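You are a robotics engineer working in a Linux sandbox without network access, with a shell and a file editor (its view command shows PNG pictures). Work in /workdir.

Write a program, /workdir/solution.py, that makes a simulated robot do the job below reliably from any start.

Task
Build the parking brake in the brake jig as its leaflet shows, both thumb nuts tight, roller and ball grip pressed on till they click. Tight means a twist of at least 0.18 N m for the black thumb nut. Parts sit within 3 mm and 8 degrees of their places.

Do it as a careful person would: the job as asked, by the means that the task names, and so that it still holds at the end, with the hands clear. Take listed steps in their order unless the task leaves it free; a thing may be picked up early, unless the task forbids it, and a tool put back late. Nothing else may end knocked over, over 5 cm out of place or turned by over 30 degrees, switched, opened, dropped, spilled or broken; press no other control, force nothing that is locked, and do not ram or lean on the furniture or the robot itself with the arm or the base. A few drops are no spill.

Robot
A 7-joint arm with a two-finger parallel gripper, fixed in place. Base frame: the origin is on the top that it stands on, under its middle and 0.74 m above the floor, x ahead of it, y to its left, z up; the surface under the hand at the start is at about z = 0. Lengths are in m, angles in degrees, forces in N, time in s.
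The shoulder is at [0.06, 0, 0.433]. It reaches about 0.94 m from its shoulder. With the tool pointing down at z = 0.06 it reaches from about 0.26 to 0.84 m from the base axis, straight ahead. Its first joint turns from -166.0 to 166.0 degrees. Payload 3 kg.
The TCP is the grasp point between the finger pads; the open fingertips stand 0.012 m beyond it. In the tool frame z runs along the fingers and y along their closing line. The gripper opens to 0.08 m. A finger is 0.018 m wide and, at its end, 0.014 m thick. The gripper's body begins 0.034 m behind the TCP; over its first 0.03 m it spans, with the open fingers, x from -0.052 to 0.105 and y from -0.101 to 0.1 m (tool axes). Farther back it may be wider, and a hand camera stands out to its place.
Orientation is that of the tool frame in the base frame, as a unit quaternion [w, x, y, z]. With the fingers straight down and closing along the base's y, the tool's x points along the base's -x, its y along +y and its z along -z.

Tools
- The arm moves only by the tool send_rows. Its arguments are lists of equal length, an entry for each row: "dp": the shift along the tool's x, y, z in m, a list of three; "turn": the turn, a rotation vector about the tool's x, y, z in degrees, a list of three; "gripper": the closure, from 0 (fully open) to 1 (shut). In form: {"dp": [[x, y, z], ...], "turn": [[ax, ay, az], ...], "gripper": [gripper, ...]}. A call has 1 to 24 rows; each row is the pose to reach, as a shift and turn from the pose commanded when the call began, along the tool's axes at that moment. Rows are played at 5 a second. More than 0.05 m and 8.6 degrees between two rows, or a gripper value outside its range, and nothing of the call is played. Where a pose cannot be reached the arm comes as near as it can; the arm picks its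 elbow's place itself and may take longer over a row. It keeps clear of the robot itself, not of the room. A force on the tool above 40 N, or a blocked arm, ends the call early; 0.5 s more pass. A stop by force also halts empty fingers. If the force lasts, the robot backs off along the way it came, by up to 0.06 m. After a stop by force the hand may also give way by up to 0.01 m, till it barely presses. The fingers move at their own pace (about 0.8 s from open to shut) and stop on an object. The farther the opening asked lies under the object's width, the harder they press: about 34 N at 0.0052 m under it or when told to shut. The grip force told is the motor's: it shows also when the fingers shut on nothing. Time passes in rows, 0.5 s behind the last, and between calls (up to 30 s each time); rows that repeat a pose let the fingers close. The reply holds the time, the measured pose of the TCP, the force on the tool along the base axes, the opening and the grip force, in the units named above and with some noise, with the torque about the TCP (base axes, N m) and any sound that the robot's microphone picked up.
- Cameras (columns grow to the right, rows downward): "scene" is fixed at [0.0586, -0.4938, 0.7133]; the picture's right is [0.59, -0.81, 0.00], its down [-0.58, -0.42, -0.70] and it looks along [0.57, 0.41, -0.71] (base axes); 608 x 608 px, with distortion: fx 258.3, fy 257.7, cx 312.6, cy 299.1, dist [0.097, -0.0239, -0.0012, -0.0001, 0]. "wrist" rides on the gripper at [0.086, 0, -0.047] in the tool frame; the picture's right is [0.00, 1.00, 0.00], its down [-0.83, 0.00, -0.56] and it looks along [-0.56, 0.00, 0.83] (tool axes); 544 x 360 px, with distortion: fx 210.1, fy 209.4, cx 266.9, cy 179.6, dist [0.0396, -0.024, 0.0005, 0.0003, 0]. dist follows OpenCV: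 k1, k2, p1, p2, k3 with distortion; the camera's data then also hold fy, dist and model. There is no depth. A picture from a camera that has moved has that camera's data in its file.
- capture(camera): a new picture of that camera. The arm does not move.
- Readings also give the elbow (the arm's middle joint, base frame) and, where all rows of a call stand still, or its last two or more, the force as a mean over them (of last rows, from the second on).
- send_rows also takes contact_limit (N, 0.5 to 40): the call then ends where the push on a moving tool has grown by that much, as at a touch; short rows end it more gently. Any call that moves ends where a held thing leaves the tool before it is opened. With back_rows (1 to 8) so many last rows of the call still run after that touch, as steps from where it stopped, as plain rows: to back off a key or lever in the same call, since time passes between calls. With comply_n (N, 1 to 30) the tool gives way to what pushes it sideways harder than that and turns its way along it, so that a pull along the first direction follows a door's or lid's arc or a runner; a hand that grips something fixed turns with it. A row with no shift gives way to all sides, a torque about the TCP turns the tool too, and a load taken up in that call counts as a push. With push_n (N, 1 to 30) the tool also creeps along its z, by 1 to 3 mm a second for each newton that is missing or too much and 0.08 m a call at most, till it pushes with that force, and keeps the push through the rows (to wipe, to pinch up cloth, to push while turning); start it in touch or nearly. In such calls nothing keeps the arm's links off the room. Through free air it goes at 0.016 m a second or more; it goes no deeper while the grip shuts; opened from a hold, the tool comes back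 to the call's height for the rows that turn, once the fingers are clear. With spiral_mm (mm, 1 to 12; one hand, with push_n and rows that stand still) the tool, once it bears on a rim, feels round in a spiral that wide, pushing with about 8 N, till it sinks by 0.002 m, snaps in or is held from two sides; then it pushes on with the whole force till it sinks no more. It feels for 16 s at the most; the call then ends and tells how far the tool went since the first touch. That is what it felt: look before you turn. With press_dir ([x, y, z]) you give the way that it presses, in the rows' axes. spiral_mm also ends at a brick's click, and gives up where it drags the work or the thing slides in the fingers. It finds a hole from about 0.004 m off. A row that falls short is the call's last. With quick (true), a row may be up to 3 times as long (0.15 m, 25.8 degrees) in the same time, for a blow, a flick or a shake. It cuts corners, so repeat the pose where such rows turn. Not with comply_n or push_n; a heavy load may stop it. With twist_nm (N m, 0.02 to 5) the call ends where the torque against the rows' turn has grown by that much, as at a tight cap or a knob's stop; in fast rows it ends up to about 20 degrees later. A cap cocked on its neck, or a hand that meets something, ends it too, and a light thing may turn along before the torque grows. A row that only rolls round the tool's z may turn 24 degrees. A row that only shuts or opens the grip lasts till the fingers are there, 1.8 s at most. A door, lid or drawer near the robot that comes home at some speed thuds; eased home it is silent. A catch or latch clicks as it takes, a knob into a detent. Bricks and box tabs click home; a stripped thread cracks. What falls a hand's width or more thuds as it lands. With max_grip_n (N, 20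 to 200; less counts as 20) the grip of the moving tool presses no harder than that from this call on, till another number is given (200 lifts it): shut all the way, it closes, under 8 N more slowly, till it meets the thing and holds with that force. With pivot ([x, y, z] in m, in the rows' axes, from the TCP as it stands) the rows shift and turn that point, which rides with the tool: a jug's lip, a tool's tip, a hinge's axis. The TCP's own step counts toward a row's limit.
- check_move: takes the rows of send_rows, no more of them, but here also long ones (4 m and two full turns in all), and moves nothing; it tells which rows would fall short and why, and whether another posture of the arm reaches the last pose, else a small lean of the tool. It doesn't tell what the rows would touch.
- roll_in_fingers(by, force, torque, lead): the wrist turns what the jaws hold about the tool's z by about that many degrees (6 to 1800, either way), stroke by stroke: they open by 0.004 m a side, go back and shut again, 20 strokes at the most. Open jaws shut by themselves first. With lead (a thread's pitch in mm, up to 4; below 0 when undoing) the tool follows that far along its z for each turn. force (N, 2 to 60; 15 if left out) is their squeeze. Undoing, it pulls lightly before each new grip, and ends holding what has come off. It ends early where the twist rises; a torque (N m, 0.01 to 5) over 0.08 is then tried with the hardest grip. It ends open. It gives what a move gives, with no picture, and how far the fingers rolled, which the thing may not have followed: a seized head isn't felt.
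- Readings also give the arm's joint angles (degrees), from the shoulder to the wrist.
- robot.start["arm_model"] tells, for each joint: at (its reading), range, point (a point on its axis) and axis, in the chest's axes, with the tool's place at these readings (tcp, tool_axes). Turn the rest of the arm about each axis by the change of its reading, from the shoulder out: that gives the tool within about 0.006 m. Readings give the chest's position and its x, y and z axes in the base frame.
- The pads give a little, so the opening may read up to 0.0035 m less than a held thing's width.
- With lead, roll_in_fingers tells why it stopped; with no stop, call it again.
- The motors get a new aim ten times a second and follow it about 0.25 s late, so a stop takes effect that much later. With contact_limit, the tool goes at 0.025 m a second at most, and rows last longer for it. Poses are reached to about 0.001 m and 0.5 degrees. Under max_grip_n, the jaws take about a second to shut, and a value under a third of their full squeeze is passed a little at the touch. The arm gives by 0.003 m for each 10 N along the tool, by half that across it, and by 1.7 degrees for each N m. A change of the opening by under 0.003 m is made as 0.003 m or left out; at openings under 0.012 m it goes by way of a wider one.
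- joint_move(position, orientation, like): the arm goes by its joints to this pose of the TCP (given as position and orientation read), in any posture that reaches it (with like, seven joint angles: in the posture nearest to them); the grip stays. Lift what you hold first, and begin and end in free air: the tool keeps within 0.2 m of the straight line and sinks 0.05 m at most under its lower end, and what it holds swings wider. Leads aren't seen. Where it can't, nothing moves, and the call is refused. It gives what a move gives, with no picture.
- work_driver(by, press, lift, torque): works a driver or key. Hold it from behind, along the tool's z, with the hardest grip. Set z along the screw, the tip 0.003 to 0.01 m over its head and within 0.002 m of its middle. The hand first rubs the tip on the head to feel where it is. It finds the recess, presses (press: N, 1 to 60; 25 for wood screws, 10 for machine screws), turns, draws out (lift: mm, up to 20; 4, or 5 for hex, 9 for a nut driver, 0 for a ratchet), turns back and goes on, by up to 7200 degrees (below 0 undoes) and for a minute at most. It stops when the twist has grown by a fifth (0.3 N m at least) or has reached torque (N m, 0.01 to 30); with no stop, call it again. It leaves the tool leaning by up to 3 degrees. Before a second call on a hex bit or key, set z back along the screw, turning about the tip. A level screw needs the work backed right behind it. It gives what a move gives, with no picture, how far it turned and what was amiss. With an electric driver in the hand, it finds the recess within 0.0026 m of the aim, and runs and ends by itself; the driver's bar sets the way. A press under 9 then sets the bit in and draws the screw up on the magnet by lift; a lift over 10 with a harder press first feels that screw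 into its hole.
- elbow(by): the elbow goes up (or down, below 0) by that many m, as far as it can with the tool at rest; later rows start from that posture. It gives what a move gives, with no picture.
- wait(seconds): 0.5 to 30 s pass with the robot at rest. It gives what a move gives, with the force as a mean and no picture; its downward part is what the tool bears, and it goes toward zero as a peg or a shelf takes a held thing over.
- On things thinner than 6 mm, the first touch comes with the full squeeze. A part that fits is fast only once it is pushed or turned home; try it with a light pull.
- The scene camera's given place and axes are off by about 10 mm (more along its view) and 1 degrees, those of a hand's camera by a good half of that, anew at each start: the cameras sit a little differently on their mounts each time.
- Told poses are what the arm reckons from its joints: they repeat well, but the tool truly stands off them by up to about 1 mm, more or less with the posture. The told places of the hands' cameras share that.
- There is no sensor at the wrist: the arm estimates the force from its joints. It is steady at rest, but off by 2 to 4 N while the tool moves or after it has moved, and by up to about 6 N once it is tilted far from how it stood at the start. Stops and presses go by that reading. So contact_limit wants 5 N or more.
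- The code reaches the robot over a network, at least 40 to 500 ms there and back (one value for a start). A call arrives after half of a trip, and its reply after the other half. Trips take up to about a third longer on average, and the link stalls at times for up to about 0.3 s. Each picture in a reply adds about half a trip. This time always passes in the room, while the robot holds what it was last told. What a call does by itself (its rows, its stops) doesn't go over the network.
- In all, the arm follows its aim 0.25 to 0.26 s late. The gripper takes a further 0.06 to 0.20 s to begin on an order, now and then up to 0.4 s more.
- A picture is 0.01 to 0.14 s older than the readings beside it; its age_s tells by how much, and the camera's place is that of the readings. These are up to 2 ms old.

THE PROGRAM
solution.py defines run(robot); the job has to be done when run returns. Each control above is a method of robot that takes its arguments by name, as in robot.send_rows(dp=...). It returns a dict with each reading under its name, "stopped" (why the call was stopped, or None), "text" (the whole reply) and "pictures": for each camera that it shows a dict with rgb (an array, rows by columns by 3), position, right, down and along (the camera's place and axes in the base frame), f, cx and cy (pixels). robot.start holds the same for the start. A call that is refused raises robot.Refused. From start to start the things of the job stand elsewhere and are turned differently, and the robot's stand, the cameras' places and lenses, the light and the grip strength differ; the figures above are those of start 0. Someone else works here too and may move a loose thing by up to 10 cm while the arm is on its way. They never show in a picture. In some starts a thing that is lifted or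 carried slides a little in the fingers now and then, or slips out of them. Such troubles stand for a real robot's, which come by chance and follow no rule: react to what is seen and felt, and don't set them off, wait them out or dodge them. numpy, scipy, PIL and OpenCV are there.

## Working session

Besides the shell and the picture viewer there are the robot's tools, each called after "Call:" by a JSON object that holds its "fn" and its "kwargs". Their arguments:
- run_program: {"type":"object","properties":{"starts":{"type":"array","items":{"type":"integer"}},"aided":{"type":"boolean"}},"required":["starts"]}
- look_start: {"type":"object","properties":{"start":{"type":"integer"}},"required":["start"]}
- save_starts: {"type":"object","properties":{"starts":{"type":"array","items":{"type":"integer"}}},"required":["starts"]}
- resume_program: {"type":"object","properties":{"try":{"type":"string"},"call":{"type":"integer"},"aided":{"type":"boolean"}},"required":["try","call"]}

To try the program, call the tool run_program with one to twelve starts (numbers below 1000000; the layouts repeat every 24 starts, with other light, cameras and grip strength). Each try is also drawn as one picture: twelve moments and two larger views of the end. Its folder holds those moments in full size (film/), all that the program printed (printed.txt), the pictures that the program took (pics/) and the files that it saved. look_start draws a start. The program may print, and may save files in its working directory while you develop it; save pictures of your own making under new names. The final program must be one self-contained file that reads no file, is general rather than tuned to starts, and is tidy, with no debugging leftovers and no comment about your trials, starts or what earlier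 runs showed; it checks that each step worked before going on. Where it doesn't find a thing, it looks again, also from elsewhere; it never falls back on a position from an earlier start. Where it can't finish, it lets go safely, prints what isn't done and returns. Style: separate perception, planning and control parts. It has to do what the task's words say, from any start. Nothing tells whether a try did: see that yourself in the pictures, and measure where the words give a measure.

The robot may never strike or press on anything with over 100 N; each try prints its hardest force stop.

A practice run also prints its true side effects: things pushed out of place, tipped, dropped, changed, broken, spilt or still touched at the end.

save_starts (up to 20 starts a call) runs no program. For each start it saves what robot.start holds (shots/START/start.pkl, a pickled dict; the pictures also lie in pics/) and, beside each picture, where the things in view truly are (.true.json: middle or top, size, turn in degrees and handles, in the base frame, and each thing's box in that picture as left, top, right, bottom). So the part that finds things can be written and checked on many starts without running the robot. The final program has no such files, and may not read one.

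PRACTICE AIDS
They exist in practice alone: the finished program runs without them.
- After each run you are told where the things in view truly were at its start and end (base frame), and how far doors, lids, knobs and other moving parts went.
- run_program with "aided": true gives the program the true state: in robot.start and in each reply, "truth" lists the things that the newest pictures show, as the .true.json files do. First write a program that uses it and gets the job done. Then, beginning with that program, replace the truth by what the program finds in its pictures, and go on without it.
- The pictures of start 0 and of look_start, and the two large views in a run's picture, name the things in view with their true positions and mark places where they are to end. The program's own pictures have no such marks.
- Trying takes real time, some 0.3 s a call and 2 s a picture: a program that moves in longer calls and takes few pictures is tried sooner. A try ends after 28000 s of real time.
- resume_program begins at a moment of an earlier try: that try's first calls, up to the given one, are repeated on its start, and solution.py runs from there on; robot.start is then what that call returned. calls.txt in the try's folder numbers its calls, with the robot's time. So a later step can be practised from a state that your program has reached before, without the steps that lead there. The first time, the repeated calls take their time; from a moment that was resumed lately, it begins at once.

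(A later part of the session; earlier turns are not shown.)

```bash
cd /workdir && cat src/d3_grips.py
```

```text
# ======================================================================================================================
# Planning: grips, and where to take and put a part
# ======================================================================================================================

# Where a part can be held: the place (mm), the closing line, the width there (mm) and what speaks against it.
SITES = {
    'mount': [((40, 32, 22), EY, 35.7, 0), ((46, 42, 25), EX, 31.8, 1.5), ((46, 40, 16.75), EZ, 33.5, 2),
              ((16, 0, 3.8), EY, 28, 2)],
    'bush': [((0, 0, 9), EY, 11.8, 0), ((0, 0, 12.5), EY, 11.8, 0.3), ((0, 0, 1.5), EY, 20, 2)],
    'lever': [((x, 0, 4.9), EY, 18, cost) for x, cost in ((-21, 0), (-32, 0.3), (-45, 0.8), (-60, 1.5), (20, 1))]
    + [((-35, 0, 4.9), EZ, 9.8, 1), ((-95, 0, 18), EX, 7.1, 3)],
    'shoe arm': [((x, 0, 4.9), EY, 18, cost) for x, cost in ((21, 0), (31, 0.3), (43, 0.8), (55, 1.5))]
    + [((24, 0, 4.9), EZ, 9.8, 1)] + [((72, 0, 33), turn(EZ, yaw) @ EX, 9.8, 2) for yaw in range(0, 180, 30)],
    'link': [((x, 0, 3.4), EY, 16, cost) for x, cost in ((23.3, 0), (15, 0.1), (8, 0.3), (2, 1))]
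    + [((23.3, 0, 3.4), EX, 62.6, 2), ((23.3, 0, 3.4), EZ, 6.8, 1)],
    'collar': [((0, 0, 5.35), EY, 17.8, 0)],
    'cover': [((x, -8, 2.85), EY, 42, cost) for x, cost in ((28, 0), (25, 0.1), (22.5, 0.3))]
    + [((28, -4, 2.85), EZ, 5.7, 1)],
    'thumb nut': [((0, 0, 13.5), EY, 25.6, 0)],
    'roller': [((0, 0, z), EY, 22, cost) for z, cost in ((23, 0.2), (31, 0), (38, 0.1))] + [((0, 0, 22.75), EZ, 45.5, 1)],
    'ball grip': [((0, 0, 21.1), turn(EX, slant) @ EY, 31.4, abs(slant) / 20) for slant in (0, -17, 17, -34, 34)]
    + [((0, 0, 18.4), EZ, 36.8, 2)]}


def lean_of(tools):
    """How far tools lean from pointing straight down."""
    return np.degrees(np.arccos(np.clip(-tools[..., 2, 2], -1, 1)))


class Grips:
    """The ways to hold a sort of part: tool poses in the part's frame, the widths held and costs. A skew grip meets
    the faces at an angle; it serves only to put the part down somewhere better."""
    DEPTHS = np.array([0, 3, 5, 7, 8, 9, 10, 11, 12]) * MM

    def __init__(self, kind):
        rows = [row for site in SITES[kind.name] for row in self._at_site(kind, *site)]
        self.frames, self.widths, self.costs, self.skew = map(np.array, zip(*rows))

    def _at_site(self, kind, place, closing, width, cost):
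        place, width = np.array(place) * MM, width * MM
        x, z = np.meshgrid(*[np.arange(-25, 25.1, 0.7) * MM] * 2)
        plane, rows = np.c_[x.ravel(), 0 * x.ravel(), z.ravel()], []
        upright = align(EY, closing) @ DOWN

        def within(y):
            return plane[kind.body.distance(place + (plane + y * EY) @ upright.T) < 0]

        faces = [within(side * (width / 2 - 0.4 * MM)) for side in (1, -1)]
        bulges = np.vstack([within(side * (width / 2 + 0.7 * MM)) for side in (1, -1)])
        for tilt, depth in itertools.product(range(0, 360, 10), self.DEPTHS):
            def on_pad(points, margin, back):
                local = points @ turn(EY, tilt) + depth * EZ
                return np.sum((np.abs(local[:, 0]) < 8.5 * MM + margin) & (local[:, 2] < 11.5 * MM + margin)
                              & (local[:, 2] > -back))

            if not on_pad(bulges, 1.3 * MM, 1):
                rows.append((upright @ turn(EY, tilt), depth, min(on_pad(face, 0, 5.5 * MM) for face in faces)))
        most = max(area for *_, area in rows)
        for (axes, depth, area), roll in itertools.product(rows, [0] if kind.round else [0, -15, 15, -30, 30]):
            for half_turn in [0] if kind.round else [0, 180]:
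                if area > 0.3 * most:
                    rotation = axes @ turn(EX, roll) @ turn(EZ, half_turn)
                    yield (pose(place - depth * rotation[:, 2], rotation), width + abs(roll) * 0.12 * MM,
                           cost + 2.5 * (1 - area / most) ** 2 + 20 * abs(depth - 3 * MM) + abs(roll) / 10, roll != 0)


class Reach:
    """A tool pose at a part or a place, the opening of the fingers there, the poses on the way out, and the arm's
    posture where the way in begins."""

    def __init__(self, tool, gap, way, joints):
        self.tool, self.gap, self.way, self.joints = tool, gap, way, joints


class Planner:
    """Chooses how to take a part and how to put it on its seat or aside."""
    RISE, LET_GO, SNUG, OPEN = 0.055, 5 * MM, 0.7 * MM, 9 * MM
    LEEWAY = np.array([4 * MM, 0, 1.5 * MM, 0.14, 0.1, 0.2])
    LEAN_LIMITS = ((62, 42, 16), (50, 35, 12), (40, 28, 8), (25, 20, 4), (0, 0, 0))

    def __init__(self, pilot):
        self.pilot, self.grips, self.failures = pilot, {name: Grips(KINDS[name]) for name in SITES}, []

    def rate(self, room, tools, gaps):
        """Costs and postures for the open hand to be at the tool poses; the cost is infinite where it can't."""
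        gaps, costs, joints = np.broadcast_to(gaps, len(tools)), np.full(len(tools), np.inf), np.zeros((len(tools), 7))
        free = np.flatnonzero(room.for_hand(tools, gaps) > self.SNUG)
        above = room.for_hand(shifted(tools[free], 4 * MM * EZ), gaps[free])
        joints[free], costs[free] = self.pilot.postures(room, tools[free], self.RISE)
        costs[free] = 0.7 * costs[free] + 3 * ramp(above, 4.5 * MM, 0) ** 2 + (lean_of(tools[free]) / 45) ** 2
        costs += 8 * ~self.pilot.kinematics.is_easy(joints, 180)
        for failure in self.failures:
            costs += 2 * ramp(np.linalg.norm((tools - failure) * (1, 1, 1, 40), axis=(1, 2)), 1, 0)
        return costs, joints

    def ways_out(self, tool):
        low, high = shifted(tool, 0.012 * EZ), shifted(tool, self.RISE * EZ)
        steps = [0.04 * turn(EZ, angle) @ unit(tool[:3, 3] * (1, 1, 0)) for angle in (0, 45, -45, 90, -90, 135, -135, 180)]
        return ([[high], [low, shifted(low, -self.RISE * tool[:3, 2])]] + [[high, shifted(high, step)] for step in steps]
                + [[low, shifted(low, step), shifted(high, step)] for step in steps]
                + [[low, shifted(high, 1.8 * step + 0.03 * EZ)] for step in steps])

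    def reach(self, room, tool, gap, joints, ways, load=None):
        """The first of the ways that ends in the open and is free for the hand, the arm and a load (the room above
        it, the room round it, its body, its pose in the tool)."""
        for way, roomy in zip(ways, room.for_hand(np.array([way[-1] for way in ways]), gap) > self.OPEN):
            if not roomy:
                continue
            legs = [np.array([blend(a, b, share) for share in np.linspace(0, 1, 2 + int(apart(a, b)[0] / 0.006))[1:]])
                    for a, b in zip([tool] + way, way)]
            tools = np.concatenate(legs)
            if room.for_hand(tools, gap).min() < self.SNUG or load and any(
                    load[leg is not legs[0]].for_part(load[2], leg[1:] @ load[3]).min() < 1 * MM for leg in legs):
                continue
            top = self.pilot.follow(room, joints, list(tools[2::3]) + way[-1:])
            if top is not None and (len(ways) == 1 or room.for_arm(self.pilot.kinematics, top) > self.OPEN):
                return Reach(tool, gap, way, top)
        return None

    def overlook(self, room, reach):
        """Lets the way in begin where the camera looks nearly straight down on the grip, if there is room."""
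        top = reach.way[-1]
        aside = (reach.tool[:3, 3] - apply(top, CAMERA[:3, 3])) * (1, 1, 0)
        aside *= np.clip(1 - 0.03 / np.linalg.norm(aside), 0, 0.7)
        tools = np.array([shifted(top, share * (aside + 0.01 * EZ)) for share in np.linspace(0.2, 1, 5)])
        joints = self.pilot.follow(room, reach.joints, tools) if room.for_hand(tools, reach.gap).min() > 0.015 else None
        if joints is not None and self.pilot.kinematics.is_easy(joints) and room.for_arm(self.pilot.kinematics, joints) > 0.015:
            reach.joints = joints
        return reach

    def seatings(self, room, kind, seat, grips, widths):
        """For each grip: the cost of the best way to set the part on its seat, with the tool's pose, the posture and
        the height above the seat at which the hand has to let go."""
        tools = kind.likenesses(seat.pose)[::2 if kind.round else 1, None] @ grips
        best = [(np.inf, None, None, 0)] * len(grips)
        for short in (0, 2 * MM, 4 * MM):
            wanted = (lean_of(tools) <= seat.lean) & [cost > 600 * short + 0.5 for cost, *_ in best]
            index, chosen = np.nonzero(wanted)[1], shifted(tools[wanted], short * EZ)
            costs, joints = self.rate(room, chosen, widths[index] + self.LET_GO)
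            costs += 600 * short + (lean_of(chosen) / 15) ** 2 + seat.wrist_cost * ((joints[:, 6] + 45) / 90) ** 2
            for k, *option in zip(index, costs, chosen, joints):
                best[k] = min(best[k], (*option, short), key=lambda entry: entry[0])
        return best

    def set_downs(self, body, grips, width):
        """Tool orientations that set the part down on the bench as nearly upright as the hand allows, with their costs."""
        ups, costs, best = grips[:, 2, :3], np.full(len(grips), np.inf), np.zeros((len(grips), 3, 3))
        pitch, roll = np.degrees(np.arctan2(ups[:, 0], -ups[:, 2])), np.degrees(np.arcsin(np.clip(ups[:, 1], -1, 1)))
        tips = FINGER.corners + (width + self.LET_GO) / 2 * EY
        tips, corners = np.vstack([tips, tips * (1, -1, 1)]), body.corners[::3]
        for ahead, back, side in self.LEAN_LIMITS:
            p, r = np.radians(np.clip(pitch, -back, ahead)), np.radians(np.clip(roll, -side, side))
            up = np.c_[np.sin(p) * np.cos(r), np.sin(r), -np.cos(p) * np.cos(r)]
            own_up = np.einsum('nij,nj->ni', grips[:, :3, :3], up)
            bottom = (own_up @ corners.T).min(1)
            lowest = np.minimum((up @ tips.T).min(1), (up @ PALM.corners.T).min(1) - Room.PALM_MARGIN)
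            tilt, lean = (np.degrees(np.arccos(np.clip(value, -1, 1))) for value in (np.sum(up * ups, 1), -up[:, 2]))
            cost = (ramp(tilt, 2, 16) * (7 + 150 * (own_up @ body.centre - bottom)) + 7 * ramp(tilt, 100, 125)
                    + tilt / 40 + (lean / 40) ** 2)
            better = (lowest + np.sum(own_up * grips[:, :3, 3], 1) - bottom > 1.3 * MM) & (cost < costs)
            across = unit(np.cross(up, EX))
            costs[better], best[better] = cost[better], np.stack([np.cross(across, up), across, up], 1)[better]
        return costs, best

    def candidates(self, room, part, spare, skew):
        """Tool poses that hold a part, the same in the part's frame, and the grips they stem from with their costs.
        Where skew ones will do, the roomiest are also varied at random."""
        grips = self.grips[part.name]
        tools = part.kind.likenesses(part.pose)[:, None] @ grips.frames
        wanted = (lean_of(tools) < 62) & (np.abs(tools[..., 2, 1]) < 0.45) & (tools[..., 2, 3] > 0.008) & (skew | ~grips.skew)
        index, tools = np.nonzero(wanted)[1], tools[wanted]
        frames, costs = grips.frames[index], grips.costs[index]
        if skew and len(tools):
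            parents = np.resize(np.argsort(-room.for_hand(tools, grips.widths[index] + spare))[:200], 4000)
            shares = np.random.default_rng(1).uniform(-1, 1, (len(parents), 6))
            changes = np.array([nudged(np.eye(4), share * self.LEEWAY, np.zeros(3)) for share in shares])
            tools, frames = (np.concatenate([poses, poses[parents] @ changes]) for poses in (tools, frames))
            index, costs = np.r_[index, index[parents]], np.r_[costs, costs[parents] + np.sum(shares ** 2, 1) / 2]
        return tools, frames, index, costs

    def taking(self, world, part, seat, joints):
        """The best way to take a part, for its seat if it can go straight there: the reach and the width held."""
        grips, room, others = self.grips[part.name], Room(world.shapes()), Room(world.shapes([part]))
        overhead = Room(world.shapes(world.parts + world.boards + [world.jig]))
        for spare, skew in ((9 * MM, False), (5 * MM, False), (7 * MM, True)):
            tools, frames, index, costs = self.candidates(room, part, spare, skew)
            widths = grips.widths[index]
            gaps = np.minimum(widths + spare, 0.08)
            here, postures = self.rate(room, tools, gaps)
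            free = np.flatnonzero(here < np.inf)
            if not len(free):
                continue
            onward = 6 + self.set_downs(part.body, frames[free], widths[free].max())[0]
            if seat and not skew:
                used, same = np.unique(index[free], return_inverse=True)
                direct = self.seatings(others, part.kind, seat, grips.frames[used], grips.widths[used])
                onward = np.minimum(onward, np.array([cost for cost, *_ in direct])[same])
            costs[free] += here[free] + onward + 0.2 * self.pilot.travel(postures[free], joints)
            for k in free[np.argsort(costs[free])[:40]]:
                load = overhead, others, part.body, inverse(tools[k]) @ part.pose
                reach = self.reach(room, tools[k], gaps[k], postures[k], self.ways_out(tools[k]), load)
                if reach and self.pilot.route(room, joints, self.overlook(room, reach).joints, gaps[k]):
                    reach.cost = costs[k]
                    return reach, widths[k]
        return None, 0

    def seating(self, room, part, seat, held_at, width):
        """The way to put the held part on its seat, and the height above it at which to let go."""
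        cost, tool, joints, short = self.seatings(room, part.kind, seat, inverse(held_at)[None], np.array([width]))[0]
        if cost == np.inf:
            return None, 0
        above = shifted(tool, (seat.entry + 0.02 - short) * EZ)
        return self.reach(room, tool, width + self.LET_GO, joints, [[above]]), short

    def parking(self, room, part, held_at, width, spots, joints):
        """The way to put the held part down on one of the spots of bare bench. One that won't stand upright there
        points to where there is room for the hand to lean."""
        axes = min((self.set_downs(part.body, flip @ inverse(held_at)[None], width) for flip in part.kind.flips),
                   key=lambda option: option[0][0])[1][0]
        spare = room.tree.query(spots)[0] - part.body.radius
        bearing = np.abs(np.linalg.norm(spots[:, :2], axis=1) - 0.5)
        worth = 5 * ramp(spare, 0.13, 0.01) + (bearing / 0.12) ** 2 + 2 * np.linalg.norm(spots - part.centre, axis=1)
        for spot in spots[np.argsort(worth)[:np.sum(spare > 0.01)]][:60:3]:
            tools = np.array([pose(rotation=turn(EZ, yaw) @ axes) for yaw in range(0, 360, 30)])
            for tool in tools:
                frame = tool @ held_at
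                tool[:3, 3] = spot - np.r_[apply(frame, part.body.centre)[:2], apply(frame, part.body.corners)[:, 2].min()]
            costs, postures = self.rate(room, tools, width + self.LET_GO)
            pointing = (tools @ held_at)[:, :3, 2] * (1, 1, 0)
            crowding = ramp(room.tree.query(spot + 0.1 * unit(pointing))[0], 0.12, 0.03) + ramp(unit(pointing) @ unit(spot), 0.3, -1)
            costs += 0.5 * self.pilot.travel(postures, joints) + 4 * crowding * (np.linalg.norm(pointing, axis=1) > 0.3)
            for k in np.argsort(costs)[:np.sum(costs < np.inf)]:
                reach = self.reach(room, tools[k], width + self.LET_GO, postures[k], self.ways_out(tools[k]))
                if reach and self.pilot.route(room, joints, reach.joints, width, (part.body, held_at)):
                    return reach
        return None
```

```bash
cd /workdir && cat src/e1_arm.py src/f1_eyes.py
```

```text
# ======================================================================================================================
# Control: the arm
# ======================================================================================================================

class Arm:
    """The robot's calls in terms of poses. aim is the pose that the robot was last told to hold."""
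    FULL_GAP = 0.08

    def __init__(self, robot):
        self.robot, self.reading = robot, robot.start
        self.aim, self.closure = self.tool, 1 - self.gap / self.FULL_GAP

    @property
    def tool(self):
        w, x, y, z = self.reading['orientation']
        return pose(self.reading['position'], Rotation.from_quat([x, y, z, w]).as_matrix())

    @property
    def joints(self):
        return np.array(self.reading['joint angles'])

    @property
    def gap(self):
        return self.reading['finger_gap']

    @property
    def force(self):
        return np.array(self.reading['force'])

    def call(self, name, **arguments):
        """Makes a call; tells why it was stopped, or None."""
        try:
            self.reading = getattr(self.robot, name)(**arguments)
        except self.robot.Refused as refusal:
            raise Refusal(f'the robot refused a move ({refusal})') from refusal
        return self.reading['stopped']

    def picture(self):
        return self.robot.capture(camera='wrist')['pictures']['wrist']

    def rest(self, seconds=0.5):
        self.call('wait', seconds=seconds)

    def rows(self, tools, **options):
        """Plays up to 24 poses of the tool that lie on a line; tells whether the call was stopped."""
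        start, steps = self.aim, inverse(self.aim) @ np.asarray(tools)
        stopped = self.call('send_rows', dp=steps[:, :3, 3].tolist(), turn=turn_vector(steps[:, :3, :3]).tolist(),
                            gripper=[self.closure] * len(steps), **options)
        way, gone = (frame[:3, 3] - start[:3, 3] for frame in (tools[-1], self.tool))
        self.aim = blend(start, tools[-1], np.clip(gone @ way / max(way @ way, 1e-9), 0, 1)) if stopped else tools[-1]
        if 'the measured one' in self.reading['text']:
            self.aim = self.tool
        return bool(stopped)

    def line(self, target, step=0.015, **options):
        """Moves the tool along a straight line, step by step; tells whether it was stopped on the way."""
        distance, angle = apart(self.aim, target)
        count = int(np.ceil(max(distance / step, angle / 5, 1)))
        tools = [blend(self.aim, target, k / count) for k in range(1, count + 1)]
        return any(self.rows(tools[k:k + 24], **options) for k in range(0, count, 24))

    def set_gap(self, gap):
        self.closure = float(np.clip(1 - gap / self.FULL_GAP, 0, 1))
        self.rows([self.aim])

    def swing(self, tool, joints):
        x, y, z, w = Rotation.from_matrix(tool[:3, :3]).as_quat().tolist()
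        stopped = self.call('joint_move', position=tool[:3, 3].tolist(), orientation=[w, x, y, z], like=joints.tolist())
        self.aim = self.tool if stopped else tool
        if stopped:
            raise Trouble('the arm was stopped on its way')

    def roll(self, **options):
        """Turns what the fingers hold about the tool's z, and ends open; tells why it stopped, or None."""
        stopped = self.call('roll_in_fingers', **options)
        self.aim, self.closure = self.tool, float(np.clip(1 - self.gap / self.FULL_GAP, 0, 1))
        return stopped

    def ease(self):
        """Gives way until the tool hardly presses any more."""
        strain = self.tool[:3, 3] - self.aim[:3, 3]
        if np.linalg.norm(strain) > 1 * MM:
            self.rows([shifted(self.aim, strain)])


# ======================================================================================================================
# Control: moving about and looking
# ======================================================================================================================

class Station:
    """The robot at its bench: it moves about safely and keeps the world up to date from its pictures."""
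    BENCH = (-0.52, 0.47), (-0.4, 0.32)
    CLOSE = (0.18, 0.21, 0.25), (30, 40, 20, 5, 52)
    SURE, DOUBTFUL = 0.38, 0.17

    def __init__(self, robot):
        self.arm, self.pilot, self.world = Arm(robot), Pilot(robot.start), World()
        self.bench, self.mounting, self.spots = None, np.eye(4), None
        self.held, self.held_at = None, None

    def room(self, *without, floor=0.0):
        return Room(self.world.shapes(without + (self.held,)), floor)

    def go(self, joints, room=None):
        """Takes the arm to a posture; tells whether there was a free way."""
        arm, room, load = self.arm, room or self.room(), self.held and (self.held.body, self.held_at)
        for longest in (0.9, 0.3):
            way = self.pilot.route(room, arm.joints, joints, arm.gap, load)
            try:
                for goal in way or ():
                    count = int(np.ceil(max(self.pilot.travel(arm.joints, goal) / longest, 1)))
                    for posture in np.linspace(arm.joints, goal, count + 1)[1:]:
                        arm.swing(self.pilot.kinematics.tool(posture), posture)
                return way is not None
            except Refusal:
                self.back_off()
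        return False

    def back_off(self):
        """Takes the hand up a little, and towards the middle of the arm's reach."""
        outward = self.arm.aim[:3, 3] * (1, 1, 0)
        for step in (0.03 * EZ, np.clip(0.5 - np.linalg.norm(outward), -0.04, 0.04) * unit(outward)):
            self.arm.line(shifted(self.arm.aim, step), 4 * MM, contact_limit=12)

    def view(self):
        self.arm.rest()
        picture = self.arm.picture()
        if self.bench is None:
            self.bench = bench_colour(picture['rgb'])
        view = View(picture, self.bench, self.mounting)
        view.hand = fingers(view.tool, self.arm.gap)
        return view

    def look(self, target, distances, leans, count=1, earlier=(), subject=None, side=None):
        """Up to count views of the target, from directions well apart or else from the side given. Where there is
        a subject, it has to show."""
        room, views = self.room(floor=0.06), []
        joints, eyes, costs = self.pilot.viewpoints(room, target, distances, leans, self.arm.gap)
        room = self.room(floor=np.clip(self.arm.aim[2, 3] - 0.03, 0, 0.06))
        if side is not None:
            costs += 40 * (1 - unit(eyes - target) @ side)
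        points = target[None] if subject is None else apply(subject.pose, subject.kind.inside[:20])
        for body, frame in self.world.shapes([subject] + (self.world.parts if subject is None else [])):
            for k, eye in enumerate(eyes):
                local = apply(inverse(frame), points), apply(inverse(frame), eye)
                if (subject or body in (STAND, FIXTURES, LEAFLET)) and body.may_block(*local):
                    costs[k] += 5 * body.blocks(*local).mean()
        for _ in range(count + 5):
            if len(views) == count or not np.any(costs < np.inf):
                break
            alike = sum(np.maximum(0, 1 - np.linalg.norm(unit(eyes - target) - unit(view.eye - target), axis=1) / 0.9)
                        for view in [*earlier, *views])
            best = np.argmin(costs + 0.5 * self.pilot.travel(joints, self.arm.joints) + 10 * alike)
            costs[best] = np.inf
            if self.go(joints[best], room):
                views.append(self.view())
        return views

    def find_jig(self):
        """Finds the jig from high above, then measures it and the hand camera's seat from closer by."""
        world = self.world
        for bearing in (13, -25, 50, -60, 90):
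            views = self.look(turn(EZ, bearing) @ (0.43, 0, 0), (0.52,), (0, 8, -8))
            score, frame = find_flat(world.jig.kind, views, (), flat_pose(0, 0, 0, bearing), (0.15, 0.75), (-0.5, 0.5),
                                     (-180, 180), 25000) if views else (0, None)
            if score > 0.45:
                break
        else:
            raise Trouble('the jig was not found')
        world.jig.pose = frame
        world.leaflet.pose = frame @ flat_pose(-0.04, 0.17, 0)
        views += self.look(frame[:3, 3], (0.24, 0.3), (30, 40, 20), 4)
        views += self.look(frame[:3, 3], (0.22, 0.28), (10, 0), 2, views)
        seen_at = [find_flat(world.jig.kind, [view], (), frame, (-0.025, 0.025), (-0.025, 0.025), (-3, 3), 300)[1]
                   for view in views]
        world.jig.pose, self.mounting = calibrate(views, frame, self.mounting, (6, 6, 4, 4, 3, 3, 2, 2, 1.5, 1, 1, 1), seen_at)
        return views

    def survey(self):
        """Views that cover the whole bench round the jig."""
        stops = [(x, y) for y, xs in ((0.13, (-0.36, -0.18, 0, 0.18, 0.36)), (-0.03, (0.36, 0.18, -0.18, -0.36)),
                                      (-0.19, (-0.3, -0.1, 0.1, 0.3))) for x in xs]
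        return [view for x, y in stops
                for view in self.look(apply(self.world.jig.pose, (x, y, 0.01)), (0.28, 0.33), (10, 25, 0, 35))]

    def take_stock(self):
        """Finds the jig, the leaflet, the boards and the parts."""
        world = self.world
        views = self.find_jig()[1:] + self.survey()
        near = [view for view in views if np.linalg.norm(view.eye - world.jig.centre) < 0.45]
        world.jig.pose, self.mounting = calibrate(near, world.jig.pose, self.mounting, (2, 1.5, 1, 1, 1))
        for view in views:
            view.pose = view.told @ self.mounting
        self.find_flat(world.leaflet, views, world.jig.pose, (-0.2, 0.12), (0.15, 0.36), (-15, 15))
        for board, xs in zip(world.boards, ((-0.38, -0.15), (0.15, 0.34))):
            self.find_flat(board, views, world.jig.pose, xs, (-0.2, 0.15), (-45, 45))
        self.spots = bare_bench(views, world.jig.pose)
        for part in world.parts:
            self.find(part, views, world.jig.pose, *self.BENCH)

    def find_flat(self, thing, views, frame, xs, ys, yaws):
        known = self.world.shapes([thing])
        score, found = find_flat(thing.kind, views, known, frame, xs, ys, yaws, 1200)
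        if score > 0.35:
            thing.pose = Fit([(thing.body, found)], views, known, FLAT_SLACK).pose

    def close_ups(self, point, views):
        """So many more views of the point that three show it from close by."""
        around = point + 0.02 * np.array([EX, -EX, EY, -EY])
        close = [view for view in views if np.linalg.norm(view.eye - point) < 0.215 and view.sees(around).all()]
        return self.look(point, *self.CLOSE, max(1, 3 - len(close)), close)

    def find(self, part, views, frame, xs, ys):
        """Seeks a part in a region of the frame's plane, adding close views of the likely places to those given."""
        part.pose, known = None, self.world.shapes([part])
        seeds = [seed for _, seed in find_seeds(part.kind, views, known, frame, xs, ys, 3)]
        if part.name == 'collar' and self.world.boards[1].pose is not None:
            seeds += [point_on(self.world.boards[1], -67.5, y, 23) for y in (-33, -89)]
        guesses, best = [PoseSearch(part.kind, views, known, seed).best() for seed in seeds], None
        for guess in sorted(filter(None, guesses), key=lambda sighting: -sighting.score)[:3]:
            if guess.score > (0.5 * best.score if best else 0.03) and not (best and best.score > self.SURE):
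                centre = apply(guess.pose, part.body.centre)
                views += self.close_ups(centre, views)
                sighting = PoseSearch(part.kind, views, known, centre).best(guess.pose)
                best = max(filter(None, (best, sighting)), key=lambda sighting: sighting.score, default=None)
        return self.accept(part, best)

    def accept(self, part, sighting):
        if sighting is None or sighting.score < self.DOUBTFUL:
            return False
        part.pose = max(sighting.pose @ np.array(part.kind.flips), key=lambda frame: frame[2, 2])
        return True

    def find_again(self, part, near=None):
        """Seeks a part that is not where it was: round that place first, then all over the bench."""
        part.pose = None
        if near is not None:
            views = self.look(near * (1, 1, 0), (0.27, 0.32), (20, 30, 10), 4)
            for board in self.world.boards:
                if board.pose is not None and np.linalg.norm(board.centre - near) < 0.2:
                    self.find_flat(board, views, board.pose, (-0.12, 0.12), (-0.12, 0.12), (-35, 35))
            if self.find(part, views, flat_pose(*near[:2], 0), (-0.17, 0.17), (-0.17, 0.17)):
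                return
        self.find(part, self.survey() + self.look(self.world.jig.centre, (0.26,), (25, 10), 3), self.world.jig.pose, *self.BENCH)

    def inspect(self, part):
        """Looks closely at a loose part and what lies round it, and seeks what has gone."""
        for _ in range(3):
            if part.pose is None:
                break
            views, centre = self.look(part.centre, *self.CLOSE, 3, subject=part), part.centre
            gone = [other for other in self.world.loose() if other is not part
                    and np.linalg.norm(other.centre - centre) < 0.18 and has_gone(other, views, self.world.shapes([other]))]
            there = self.accept(part, PoseSearch(part.kind, views, self.world.shapes([part] + gone), centre).confirm(part.pose))
            if there and part.name == 'roller':
                self.tell_ends(part, views)
            for other in gone + ([] if there else [part]):
                self.find_again(other, other.centre)
            if there:
                return
        raise Trouble(f'the {part.name} was not found')

    def tell_ends(self, roller, views):
        """Turns the roller's pose round if its bore opens at what was taken for its top."""
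        known = self.world.shapes([roller])
        for end, side in enumerate((-roller.pose[:3, 2], roller.pose[:3, 2])):
            if side[2] > -0.3 and bore_signs(roller.pose, views, known)[end] is None:
                views += self.look(roller.centre, (0.19, 0.22), (55, 45, 20), subject=roller, side=side)
        foot, top = (0.12 if sign is None else sign for sign in bore_signs(roller.pose, views, known))
        if top > foot:
            roller.pose = roller.pose @ nudged(np.eye(4), np.r_[0, 0, 0, np.pi * EX], ROLLER.centre)

    def follow(self, views, others, disturbed=False):
        """Notes from views of the jig where the built parts sit; gives the last view's motion (see register)."""
        motions = [register(view, self.world.assembly(), others) for view in views]
        follow_assembly(self.world, views, others, disturbed)
        return motions[-1]
```

```bash
cd /workdir && cat src/f2_hands.py src/g_job.py; cat dev/e7.py; cat dev/trace.py; cat mk.sh
```

```text
# ======================================================================================================================
# Control: handling parts
# ======================================================================================================================

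class Handler:
    """Takes parts, and puts them aside or on their seats."""
    TOUCH, FIRM, HOVER = 7, 12, 3 * MM
    PECKS = np.array([(0, 0), (1.1, 0), (-1.1, 0), (0, 1), (0, -1), (2.2, 0), (-2.2, 0), (1.2, 1.2), (-1.2, -1.2),
                      (1.2, -1.2), (-1.2, 1.2)]) * MM

    def __init__(self, station):
        self.station, self.arm, self.world = station, station.arm, station.world
        self.planner = Planner(station.pilot)
        self.width, self.askew = 0.0, False

    def holds(self):
        return self.arm.gap > self.width - 4.5 * MM

    def feel_to(self, tool, slow=0.015):
        """Moves the tool there, the last stretch slowly, unless it touches something; tells how far it stayed off."""
        distance = apart(self.arm.aim, tool)[0]
        far = distance > slow + 3 * MM
        if not (far and self.arm.line(blend(tool, self.arm.aim, slow / distance), 4 * MM, contact_limit=self.TOUCH + 2)):
            self.arm.line(tool, 1.5 * MM, contact_limit=self.TOUCH)
        return apart(self.arm.tool, tool)[0]

    def go_in(self, way, tool):
        """Goes back along a way out, to the tool pose; tells how far it stayed off."""
        for stop in way[::-1]:
            if apart(self.arm.aim, stop)[0] > 5 * MM and self.arm.line(stop, 4 * MM, contact_limit=self.TOUCH + 2):
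                return apart(self.arm.tool, tool)[0]
        return self.feel_to(tool)

    def go_out(self, way):
        for stop in way:
            if self.arm.line(stop, 4 * MM, contact_limit=20):
                raise Trouble('the hand caught on something')

    def sight(self, part):
        """The motion from where a part was seen to where the arm has to reach for it."""
        view, others = self.station.view(), self.world.shapes([part])
        seen = Fit([(part.body, part.pose)], [view], others, (3 * MM, 3 * MM, 0.2 * MM, 0.002, 0.002, 0.05), play=0.01 * MM)
        if seen.shown > 0.3 and (seen.share < 0.2 or np.linalg.norm(apply(seen.motion, part.centre) - part.centre) > 4 * MM):
            raise Trouble(f'the {part.name} has moved')
        part.pose = seen.pose
        return seen.motion, self.arm.tool[:3, 3] - view.tool[:3, 3]

    def take(self, part, seat=None):
        """Picks a loose part up, in a grip that suits its seat if there is one."""
        station, arm = self.station, self.arm
        station.inspect(part)
        level = angle_between(part.pose[:3, 2], EZ) < 0.5
        reach, self.width = self.planner.taking(self.world, part, seat if level or not part.kind.round else None, arm.joints)
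        if reach is None:
            raise Trouble(f'the hand has no room to take the {part.name}')
        self.planner.failures.append(reach.tool)
        held_at = inverse(reach.tool) @ part.pose
        arm.set_gap(reach.gap)
        if not station.go(reach.joints):
            raise Trouble(f'there is no free way to the {part.name}')
        motion, offset = self.sight(part)
        tool, *way = shifted(motion @ np.array([reach.tool] + reach.way), offset)
        if self.go_in(way, tool) > 2.5 * MM:
            self.go_out(way)
            raise Trouble(f'the fingers met something beside the {part.name}')
        arm.set_gap(0)
        if not self.holds() or arm.gap > self.width + 4 * MM:
            arm.set_gap(reach.gap)
            self.go_out(way)
            raise Trouble(f'the grip on the {part.name} missed')
        station.held, self.askew = part, part.kind.round and not level
        station.held_at = shifted(held_at, apply(inverse(arm.tool), tool[:3, 3]) * (1, 0, 1))
        self.go_out(way)
        self.see_held(station.view())
        self.planner.failures.pop()

    def see_held(self, view):
        """Finds how the part lies in the fingers now; gives its pose."""
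        station = self.station
        if not self.holds():
            raise Trouble(f'the {station.held.name} slipped out of the fingers')
        seen, swung = seen_in_hand(station.held.kind, view, station.held_at)
        station.held_at = inverse(view.tool) @ seen.pose
        self.askew |= swung and station.held.kind.round
        return seen.pose

    def let_go(self, reach):
        station, part = self.station, self.station.held
        self.arm.ease()
        part.pose = self.arm.tool @ station.held_at
        self.arm.set_gap(min(self.width + self.planner.LET_GO, self.arm.FULL_GAP))
        station.held = None
        self.leave(reach)

    def leave(self, reach):
        self.go_out(shifted(reach.way, self.arm.aim[:3, 3] - reach.tool[:3, 3]))

    def put_aside(self):
        """Puts the held part down on the bare bench, as nearly upright as can be."""
        station, part = self.station, self.station.held
        reach = self.planner.parking(station.room(), part, station.held_at, self.width, station.spots, self.arm.joints)
        if reach is None or not station.go(reach.joints):
            raise Trouble(f'there is no place to put the {part.name} down')
        before = station.held_at
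        self.see_held(station.view())
        sag = np.subtract(*(apply(reach.tool @ held_at, part.body.corners)[:, 2].min() for held_at in (before, station.held_at)))
        if self.go_in(reach.way, shifted(reach.tool, (sag - 2 * MM) * EZ)) > 8 * MM:
            self.go_out(reach.way)
            station.spots = station.spots[np.linalg.norm((station.spots - reach.tool[:3, 3])[:, :2], axis=1) > 0.06]
            raise Trouble(f'something lies where the {part.name} was to be put down')
        self.let_go(reach)

    def line_up(self, seat):
        """Brings the held part just over its pins, by eye. Gives the tool's pose for the part to be seated, or None if
        the part sits askew in the fingers."""
        station, part = self.station, self.station.held
        for _ in range(4):
            view = station.view()
            held = self.see_held(view)
            if self.askew:
                return None
            goal = part.kind.likeness_near(station.follow([view], [(part.body, held)]) @ seat.pose, held)
            seated = shifted(goal @ inverse(station.held_at), self.arm.tool[:3, 3] - view.tool[:3, 3])
            hover = shifted(seated, (seat.entry + self.HOVER) * EZ)
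            distance, angle = apart(self.arm.aim, hover)
            if distance < 2 * MM and angle < 1:
                break
            self.arm.line(hover, 2 * MM, contact_limit=self.TOUCH)
        return seated

    def slide_on(self, seated, enough=2 * MM):
        """Lowers the held part till the tool is nearly there. Where it lands on a pin or a rim, it lifts and tries
        close by."""
        arm, along = self.arm, unit(seated[:3, 0] * (1, 1, 0))
        level, goals, limit = np.inf, [seated], self.TOUCH
        while goals:
            goal, lifted = goals.pop(0), shifted(arm.aim, 2 * MM * EZ * (level < np.inf))
            arm.rows([lifted, shifted(goal, (lifted[2, 3] - goal[2, 3]) * EZ)])
            arm.line(shifted(goal, -2 * MM * EZ), 1.5 * MM, contact_limit=limit)
            left, limit = arm.tool[2, 3] - seated[2, 3], self.FIRM
            if left < enough:
                return True
            if left < level - 3 * MM:
                level, goals = left, [shifted(goal, x * along + y * np.cross(EZ, along)) for x, y in self.PECKS]
        return False

    def put_on(self, seat):
        """Puts the held part on its seat; tells whether the grip allowed that."""
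        station, part = self.station, self.station.held
        reach, short = self.planner.seating(station.room(), part, seat, station.held_at, self.width)
        if self.askew or reach is None or not station.go(reach.joints):
            return False
        seated = self.line_up(seat)
        if seated is None:
            return False
        if not self.slide_on(shifted(seated, short * EZ)):
            self.askew = True
            self.go_out([shifted(self.arm.aim, (reach.way[-1][2, 3] - self.arm.aim[2, 3]) * EZ)])
            raise Trouble(f'the {part.name} did not slide onto its seat')
        self.let_go(reach)
        return True


# ======================================================================================================================
# The job
# ======================================================================================================================

class Job:
    """Clears the jig and goes through the leaflet's steps, checking each one and trying again where it failed."""
    TRIES = 5

    def __init__(self, robot):
        self.station = Station(robot)
        self.handler, self.arm, self.world = Handler(self.station), self.station.arm, self.station.world

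    def persist(self, step, *arguments):
        """Repeats a step until it tells that it is done."""
        for _ in range(self.TRIES):
            try:
                if step(*arguments):
                    return
            except Trouble as trouble:
                print(f'Trying again: {trouble}.')
                self.recover()
        raise Trouble('too many tries failed')

    def recover(self):
        """Gets the hand clear after a trouble, and seeks a part that was dropped."""
        station, where = self.station, self.arm.tool
        dropped = station.held if station.held and not self.handler.holds() else None
        if where[2, 3] < 0.13:
            self.arm.line(shifted(self.arm.aim, 0.03 * EZ), 4 * MM, contact_limit=15)
        if dropped:
            station.held = None
            station.find_again(dropped, where[:3, 3])

    def move_aside(self, part):
        if self.station.held is None:
            self.handler.take(next(iter(self.world.lying_on(part)), part))
        moved = self.station.held
        self.handler.put_aside()
        return moved is part

    def next_part(self, name):
        """The part of this name that is easiest to get at."""
        parts = [part for part in self.world.parts if part.name == name and part not in self.world.assembly()]
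        if self.station.held in parts:
            return self.station.held
        for part in parts:
            if all(other.pose is None for other in parts):
                self.station.find_again(part)
        return min(parts, key=lambda part: np.inf if part.pose is None else len(self.world.lying_on(part))
                   + abs(np.linalg.norm(part.centre[:2]) - 0.5))

    def build_in(self, seat):
        """One go at bringing a part to its seat; tells whether it sits there now."""
        station, handler, part = self.station, self.handler, self.next_part(seat.name)
        if part.pose is None:
            raise Trouble(f'the {part.name} was not found')
        in_the_way = [other for other in self.world.on_jig() + self.world.lying_on(part) if other is not part]
        if station.held not in (None, part) or (in_the_way and station.held is None):
            self.persist(self.move_aside, station.held or in_the_way[0])
            return self.build_in(seat)
        if station.held is None:
            handler.take(part, seat)
        if not handler.put_on(seat):
            handler.put_aside()
            return False
        return self.check(part, seat)

    def check(self, part, seat):
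        """Looks whether the part sits on its seat, and notes just where."""
        station, views = self.station, [self.station.view()]
        views += station.look(part.centre, (0.17, 0.2), (40, 30, 50), 1 if part.kind.round else 2, views, part)
        station.follow(views, [(part.body, part.pose)], disturbed=True)
        known, goal = self.world.shapes([part]), part.kind.likeness_near(seat.pose, part.pose)
        seen = Sighting(part.kind, goal, views, known)
        if seen.worth < 0.2 or apart(seen.pose, goal)[0] > 2 * MM or angle_between(seen.pose[:3, 2], goal[:3, 2]) > 6:
            raise Trouble(f'the {part.name} does not sit on its seat')
        seat.part, part.pose = part, seat.pose
        if not part.kind.round:
            part.pose = seen_in_place(part.body, seat.pose, views, known, 1 * MM)
        return True

    def do(self):
        self.station.take_stock()
        for seat in self.world.seats:
            self.persist(self.build_in, seat)
def run(robot):
    job,spy=traced(robot)
    try:
        job.station.take_stock()
        for seat in job.world.seats:
            if seat.name=='thumb nut': break
            job.persist(job.build_in,seat)
        LOG['states'][spy.n]=state_of(job); print('END',spy.n)
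    except Exception:
        import traceback; print(traceback.format_exc()[-1500:])
    finish()


# ---------------------------------------------------------------- dev tracing
import pickle, time, base64, zlib
np.set_printoptions(suppress=True, linewidth=200, precision=2)
TN={'mount':'studded brake mount','bush':'flanged bronze bush','lever':'long blue brake lever','shoe arm':'silver shoe arm','link':'orange toggle link','collar':'white nylon collar','cover':'grey brake cover','thumb nut':'black thumb nut','roller':'fluted shoe roller','ball grip':'red ball grip','first board':'first brake kitting board','second board':'second brake kitting board','leaflet':'brake leaflet'}
import builtins
_TF=open('trace.txt','w'); BRIEF=[]
def print(*a):
    builtins.print(*a,file=_TF,flush=True); t=' '.join(map(str,a))
    if any(k in t for k in ('Trying again','Traceback','END','Not done','Done','NO GRIP','MISSED','!!')): builtins.print(t[:1500])
class Spy:
    def __init__(s, robot, n=0):
        s.r, s.n, s.start, s.Refused, s.truth, s.loud = robot, n, robot.start, robot.Refused, {}, False
    def __getattr__(s, name):
        def call(**a):
            s.n += 1
            try: r = getattr(s.r, name)(**a)
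            except s.Refused as e:
                print(f"!! #{s.n} refused {name} {e} from {LOG['calls'][-1]['r'].get('joint angles')} to {np.round(a.get('like',0))}"); raise
            LOG['calls'].append(dict(n=s.n,name=name,a=a,r={k:v for k,v in r.items() if k not in ('pictures','truth')}))
            if name == 'capture': s.truth = r.get('truth') or []
            elif r.get('stopped') or s.loud or name == 'roll_in_fingers' or 'spiral_mm' in a or 'sound' in r['text']:
                extra = ' / '.join(l for l in r['text'].split('\n') if l.split(':')[0] not in ('time','position','orientation','force','moment','finger_gap','gripper_force','joint angles','elbow','chest position','chest axes','truth'))
                print(f"    #{s.n} {name} {({k:v for k,v in a.items() if k not in ('dp','turn','gripper','position','orientation','like','press_dir')})} p{np.array(r['position'])*1000} F{np.array(r['force'])} M{np.array(r['moment'])} gap{r['finger_gap']*1000:.1f} {extra.replace('the force on the tool changed by as much as was asked; the commanded pose now lies on the row','touch').replace("joints allow a turn about the tool's z of",'turn')[:400]}")
            return r
        return call
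def fmt(T): return f"{T[:3,3]*1000} rv{turn_vector(T[:3,:3]).round(1)}"
def state_of(job):
    S=job.station; w=job.world; things=[w.jig,w.leaflet]+w.boards+w.parts
    return dict(poses=[t.pose for t in things],seats=[w.parts.index(s.part) if s.part else None for s in w.seats],aim=job.arm.aim,askew=job.handler.askew,bench=S.bench,mounting=S.mounting,spots=S.spots,held=w.parts.index(S.held) if S.held else None,held_at=S.held_at,width=job.handler.width,closure=job.arm.closure)
def restore(job,d):
    S=job.station; w=job.world
    for t,p in zip([w.jig,w.leaflet]+w.boards+w.parts,d['poses']): t.pose=p
    for s,k in zip(w.seats,d['seats']): s.part=None if k is None else w.parts[k]
    job.arm.aim,job.handler.askew=d['aim'],d['askew']
    S.bench,S.mounting,S.spots,S.held_at,job.handler.width,job.arm.closure=d['bench'],d['mounting'],d['spots'],d['held_at'],d['width'],d['closure']
    S.held=None if d['held'] is None else w.parts[d['held']]
LOG=dict(views=[],states={},calls=[])
def traced(robot, n=0):
    spy=Spy(robot,n); job=Job(spy); S=job.station; tags=[]; g=globals()
    def wrap(obj,name,note=None,after=None,save=False):
        f=getattr(obj,name)
        def w(*a,**k):
            label=f"{name} {' '.join(getattr(x,'name','') for x in a if hasattr(x,'name'))}"
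            if save: LOG['states'][spy.n]=state_of(job)
            if note: print(f"{'  '*min(len(tags),1)}#{spy.n} t{S.arm.reading['time']:.0f} cpu{time.process_time():.0f} {label}")
            tags.append(label)
            try: r=f(*a,**k)
            finally: tags.pop()
            if after: after(r,*a)
            return r
        setattr(obj,name,w)
    def terr(part):
        ts=[t for t in spy.truth if t['name']==TN[part.name]]
        if not ts or part.pose is None: return ''
        t=min(ts,key=lambda t:np.linalg.norm(part.centre-t['centre'])); return f"err{(part.centre-t['centre'])*1000} tilt {angle_between(part.pose[:3,2],EZ):.0f}/{t['tilt']}"
    def on_view(v): LOG['views'].append(dict(n=spy.n,tags=list(tags),gap=S.arm.gap,tool=S.arm.tool,truth=spy.truth,state={k:x for k,x in state_of(job).items() if k!='spots'}))
    wrap(S,'view',after=on_view)
    wrap(S,'accept',after=lambda r,p,s: print(f"    {'saw' if r else 'MISSED'} {p.name} score {s.score if s else 0:.2f}/{s.merit if s else 0:.2f} {'' if not r else (apply(inverse(job.world.jig.pose),p.centre)*1000).round()} {terr(p)}"))
    for n_ in ('take_stock','find_again'): wrap(S,n_,True)
    wrap(S,'inspect'); wrap(S,'tell_ends')
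    wrap(job,'build_in',True,save=True); wrap(job,'recover',True)
    wrap(job,'check',after=lambda r,p,s: print(f"    built {p.name} {fmt(inverse(p.kind.likeness_near(s.pose,p.pose))@p.pose)} {terr(p)}"))
    H=job.handler
    wrap(H,'take',True,save=True); wrap(H,'put_aside',True,save=True); wrap(H,'put_on',True,save=True)
    wrap(H,'line_up'); wrap(H,'slide_on',after=lambda r,T,*a: print(f"    slide_on {r} off {(S.arm.tool[:3,3]-T[:3,3])*1000} F{S.arm.force}"))
    wrap(H.planner,'taking',after=lambda r,*a: print(f"    grip lean {lean_of(r[0].tool):.0f} ways {len(r[0].way)} w {r[1]*1000:.1f} cost {r[0].cost:.1f} q{r[0].joints.round()}" if r[0] else '    NO GRIP'))
    f0=g['seen_in_hand']
    def sih(kind,view,held_at):
        r,sw=f0(kind,view,held_at); d=inverse(view.tool)@r.pose; c=kind.body.centre
        print(f"    #{spy.n} in hand share {r.share:.2f} {'SWUNG ' if sw else ''}moved {(apply(d,c)-apply(held_at,c))*1000} rv{turn_vector(d[:3,:3]@held_at[:3,:3].T).round(1)} gap {S.arm.gap*1000:.1f}"); return r,sw
    g['seen_in_hand']=sih
    def on_follow(r,*a):
        J=job.world.jig.pose; offs=' '.join(f"{s.name[:5]}{(inverse(s.pose)@s.part.pose)[:2,3]*1000}{yaw_of(inverse(s.pose)@s.part.pose):.1f}" for s in job.world.seats if s.part and s.name in ('mount','lever','shoe arm'))
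        print(f"      view off {(apply(r,J[:3,3])-J[:3,3])*1000} rv{turn_vector(r[:3,:3])} {offs}")
    wrap(S,'follow',after=on_follow)
    wrap(H,'sight',after=lambda r,p: print(f"    sight {(apply(r[0],p.centre)-p.centre)*1000} {terr(p)}"))
    fs=g['Sighting']
    class Sg(fs):
        def __init__(s,kind,frame,*a,**k):
            super().__init__(kind,frame,*a,**k)
            if tags and tags[-1].startswith('check'): print(f"      check worth {s.worth:.2f} {fmt(inverse(frame)@s.pose)}")
    g['Sighting']=Sg
    return job,spy
def finish():
    pickle.dump(LOG,open('log.pkl','wb')); print('!! cpu',round(time.process_time()))cat: mk.sh: No such file or directory
```

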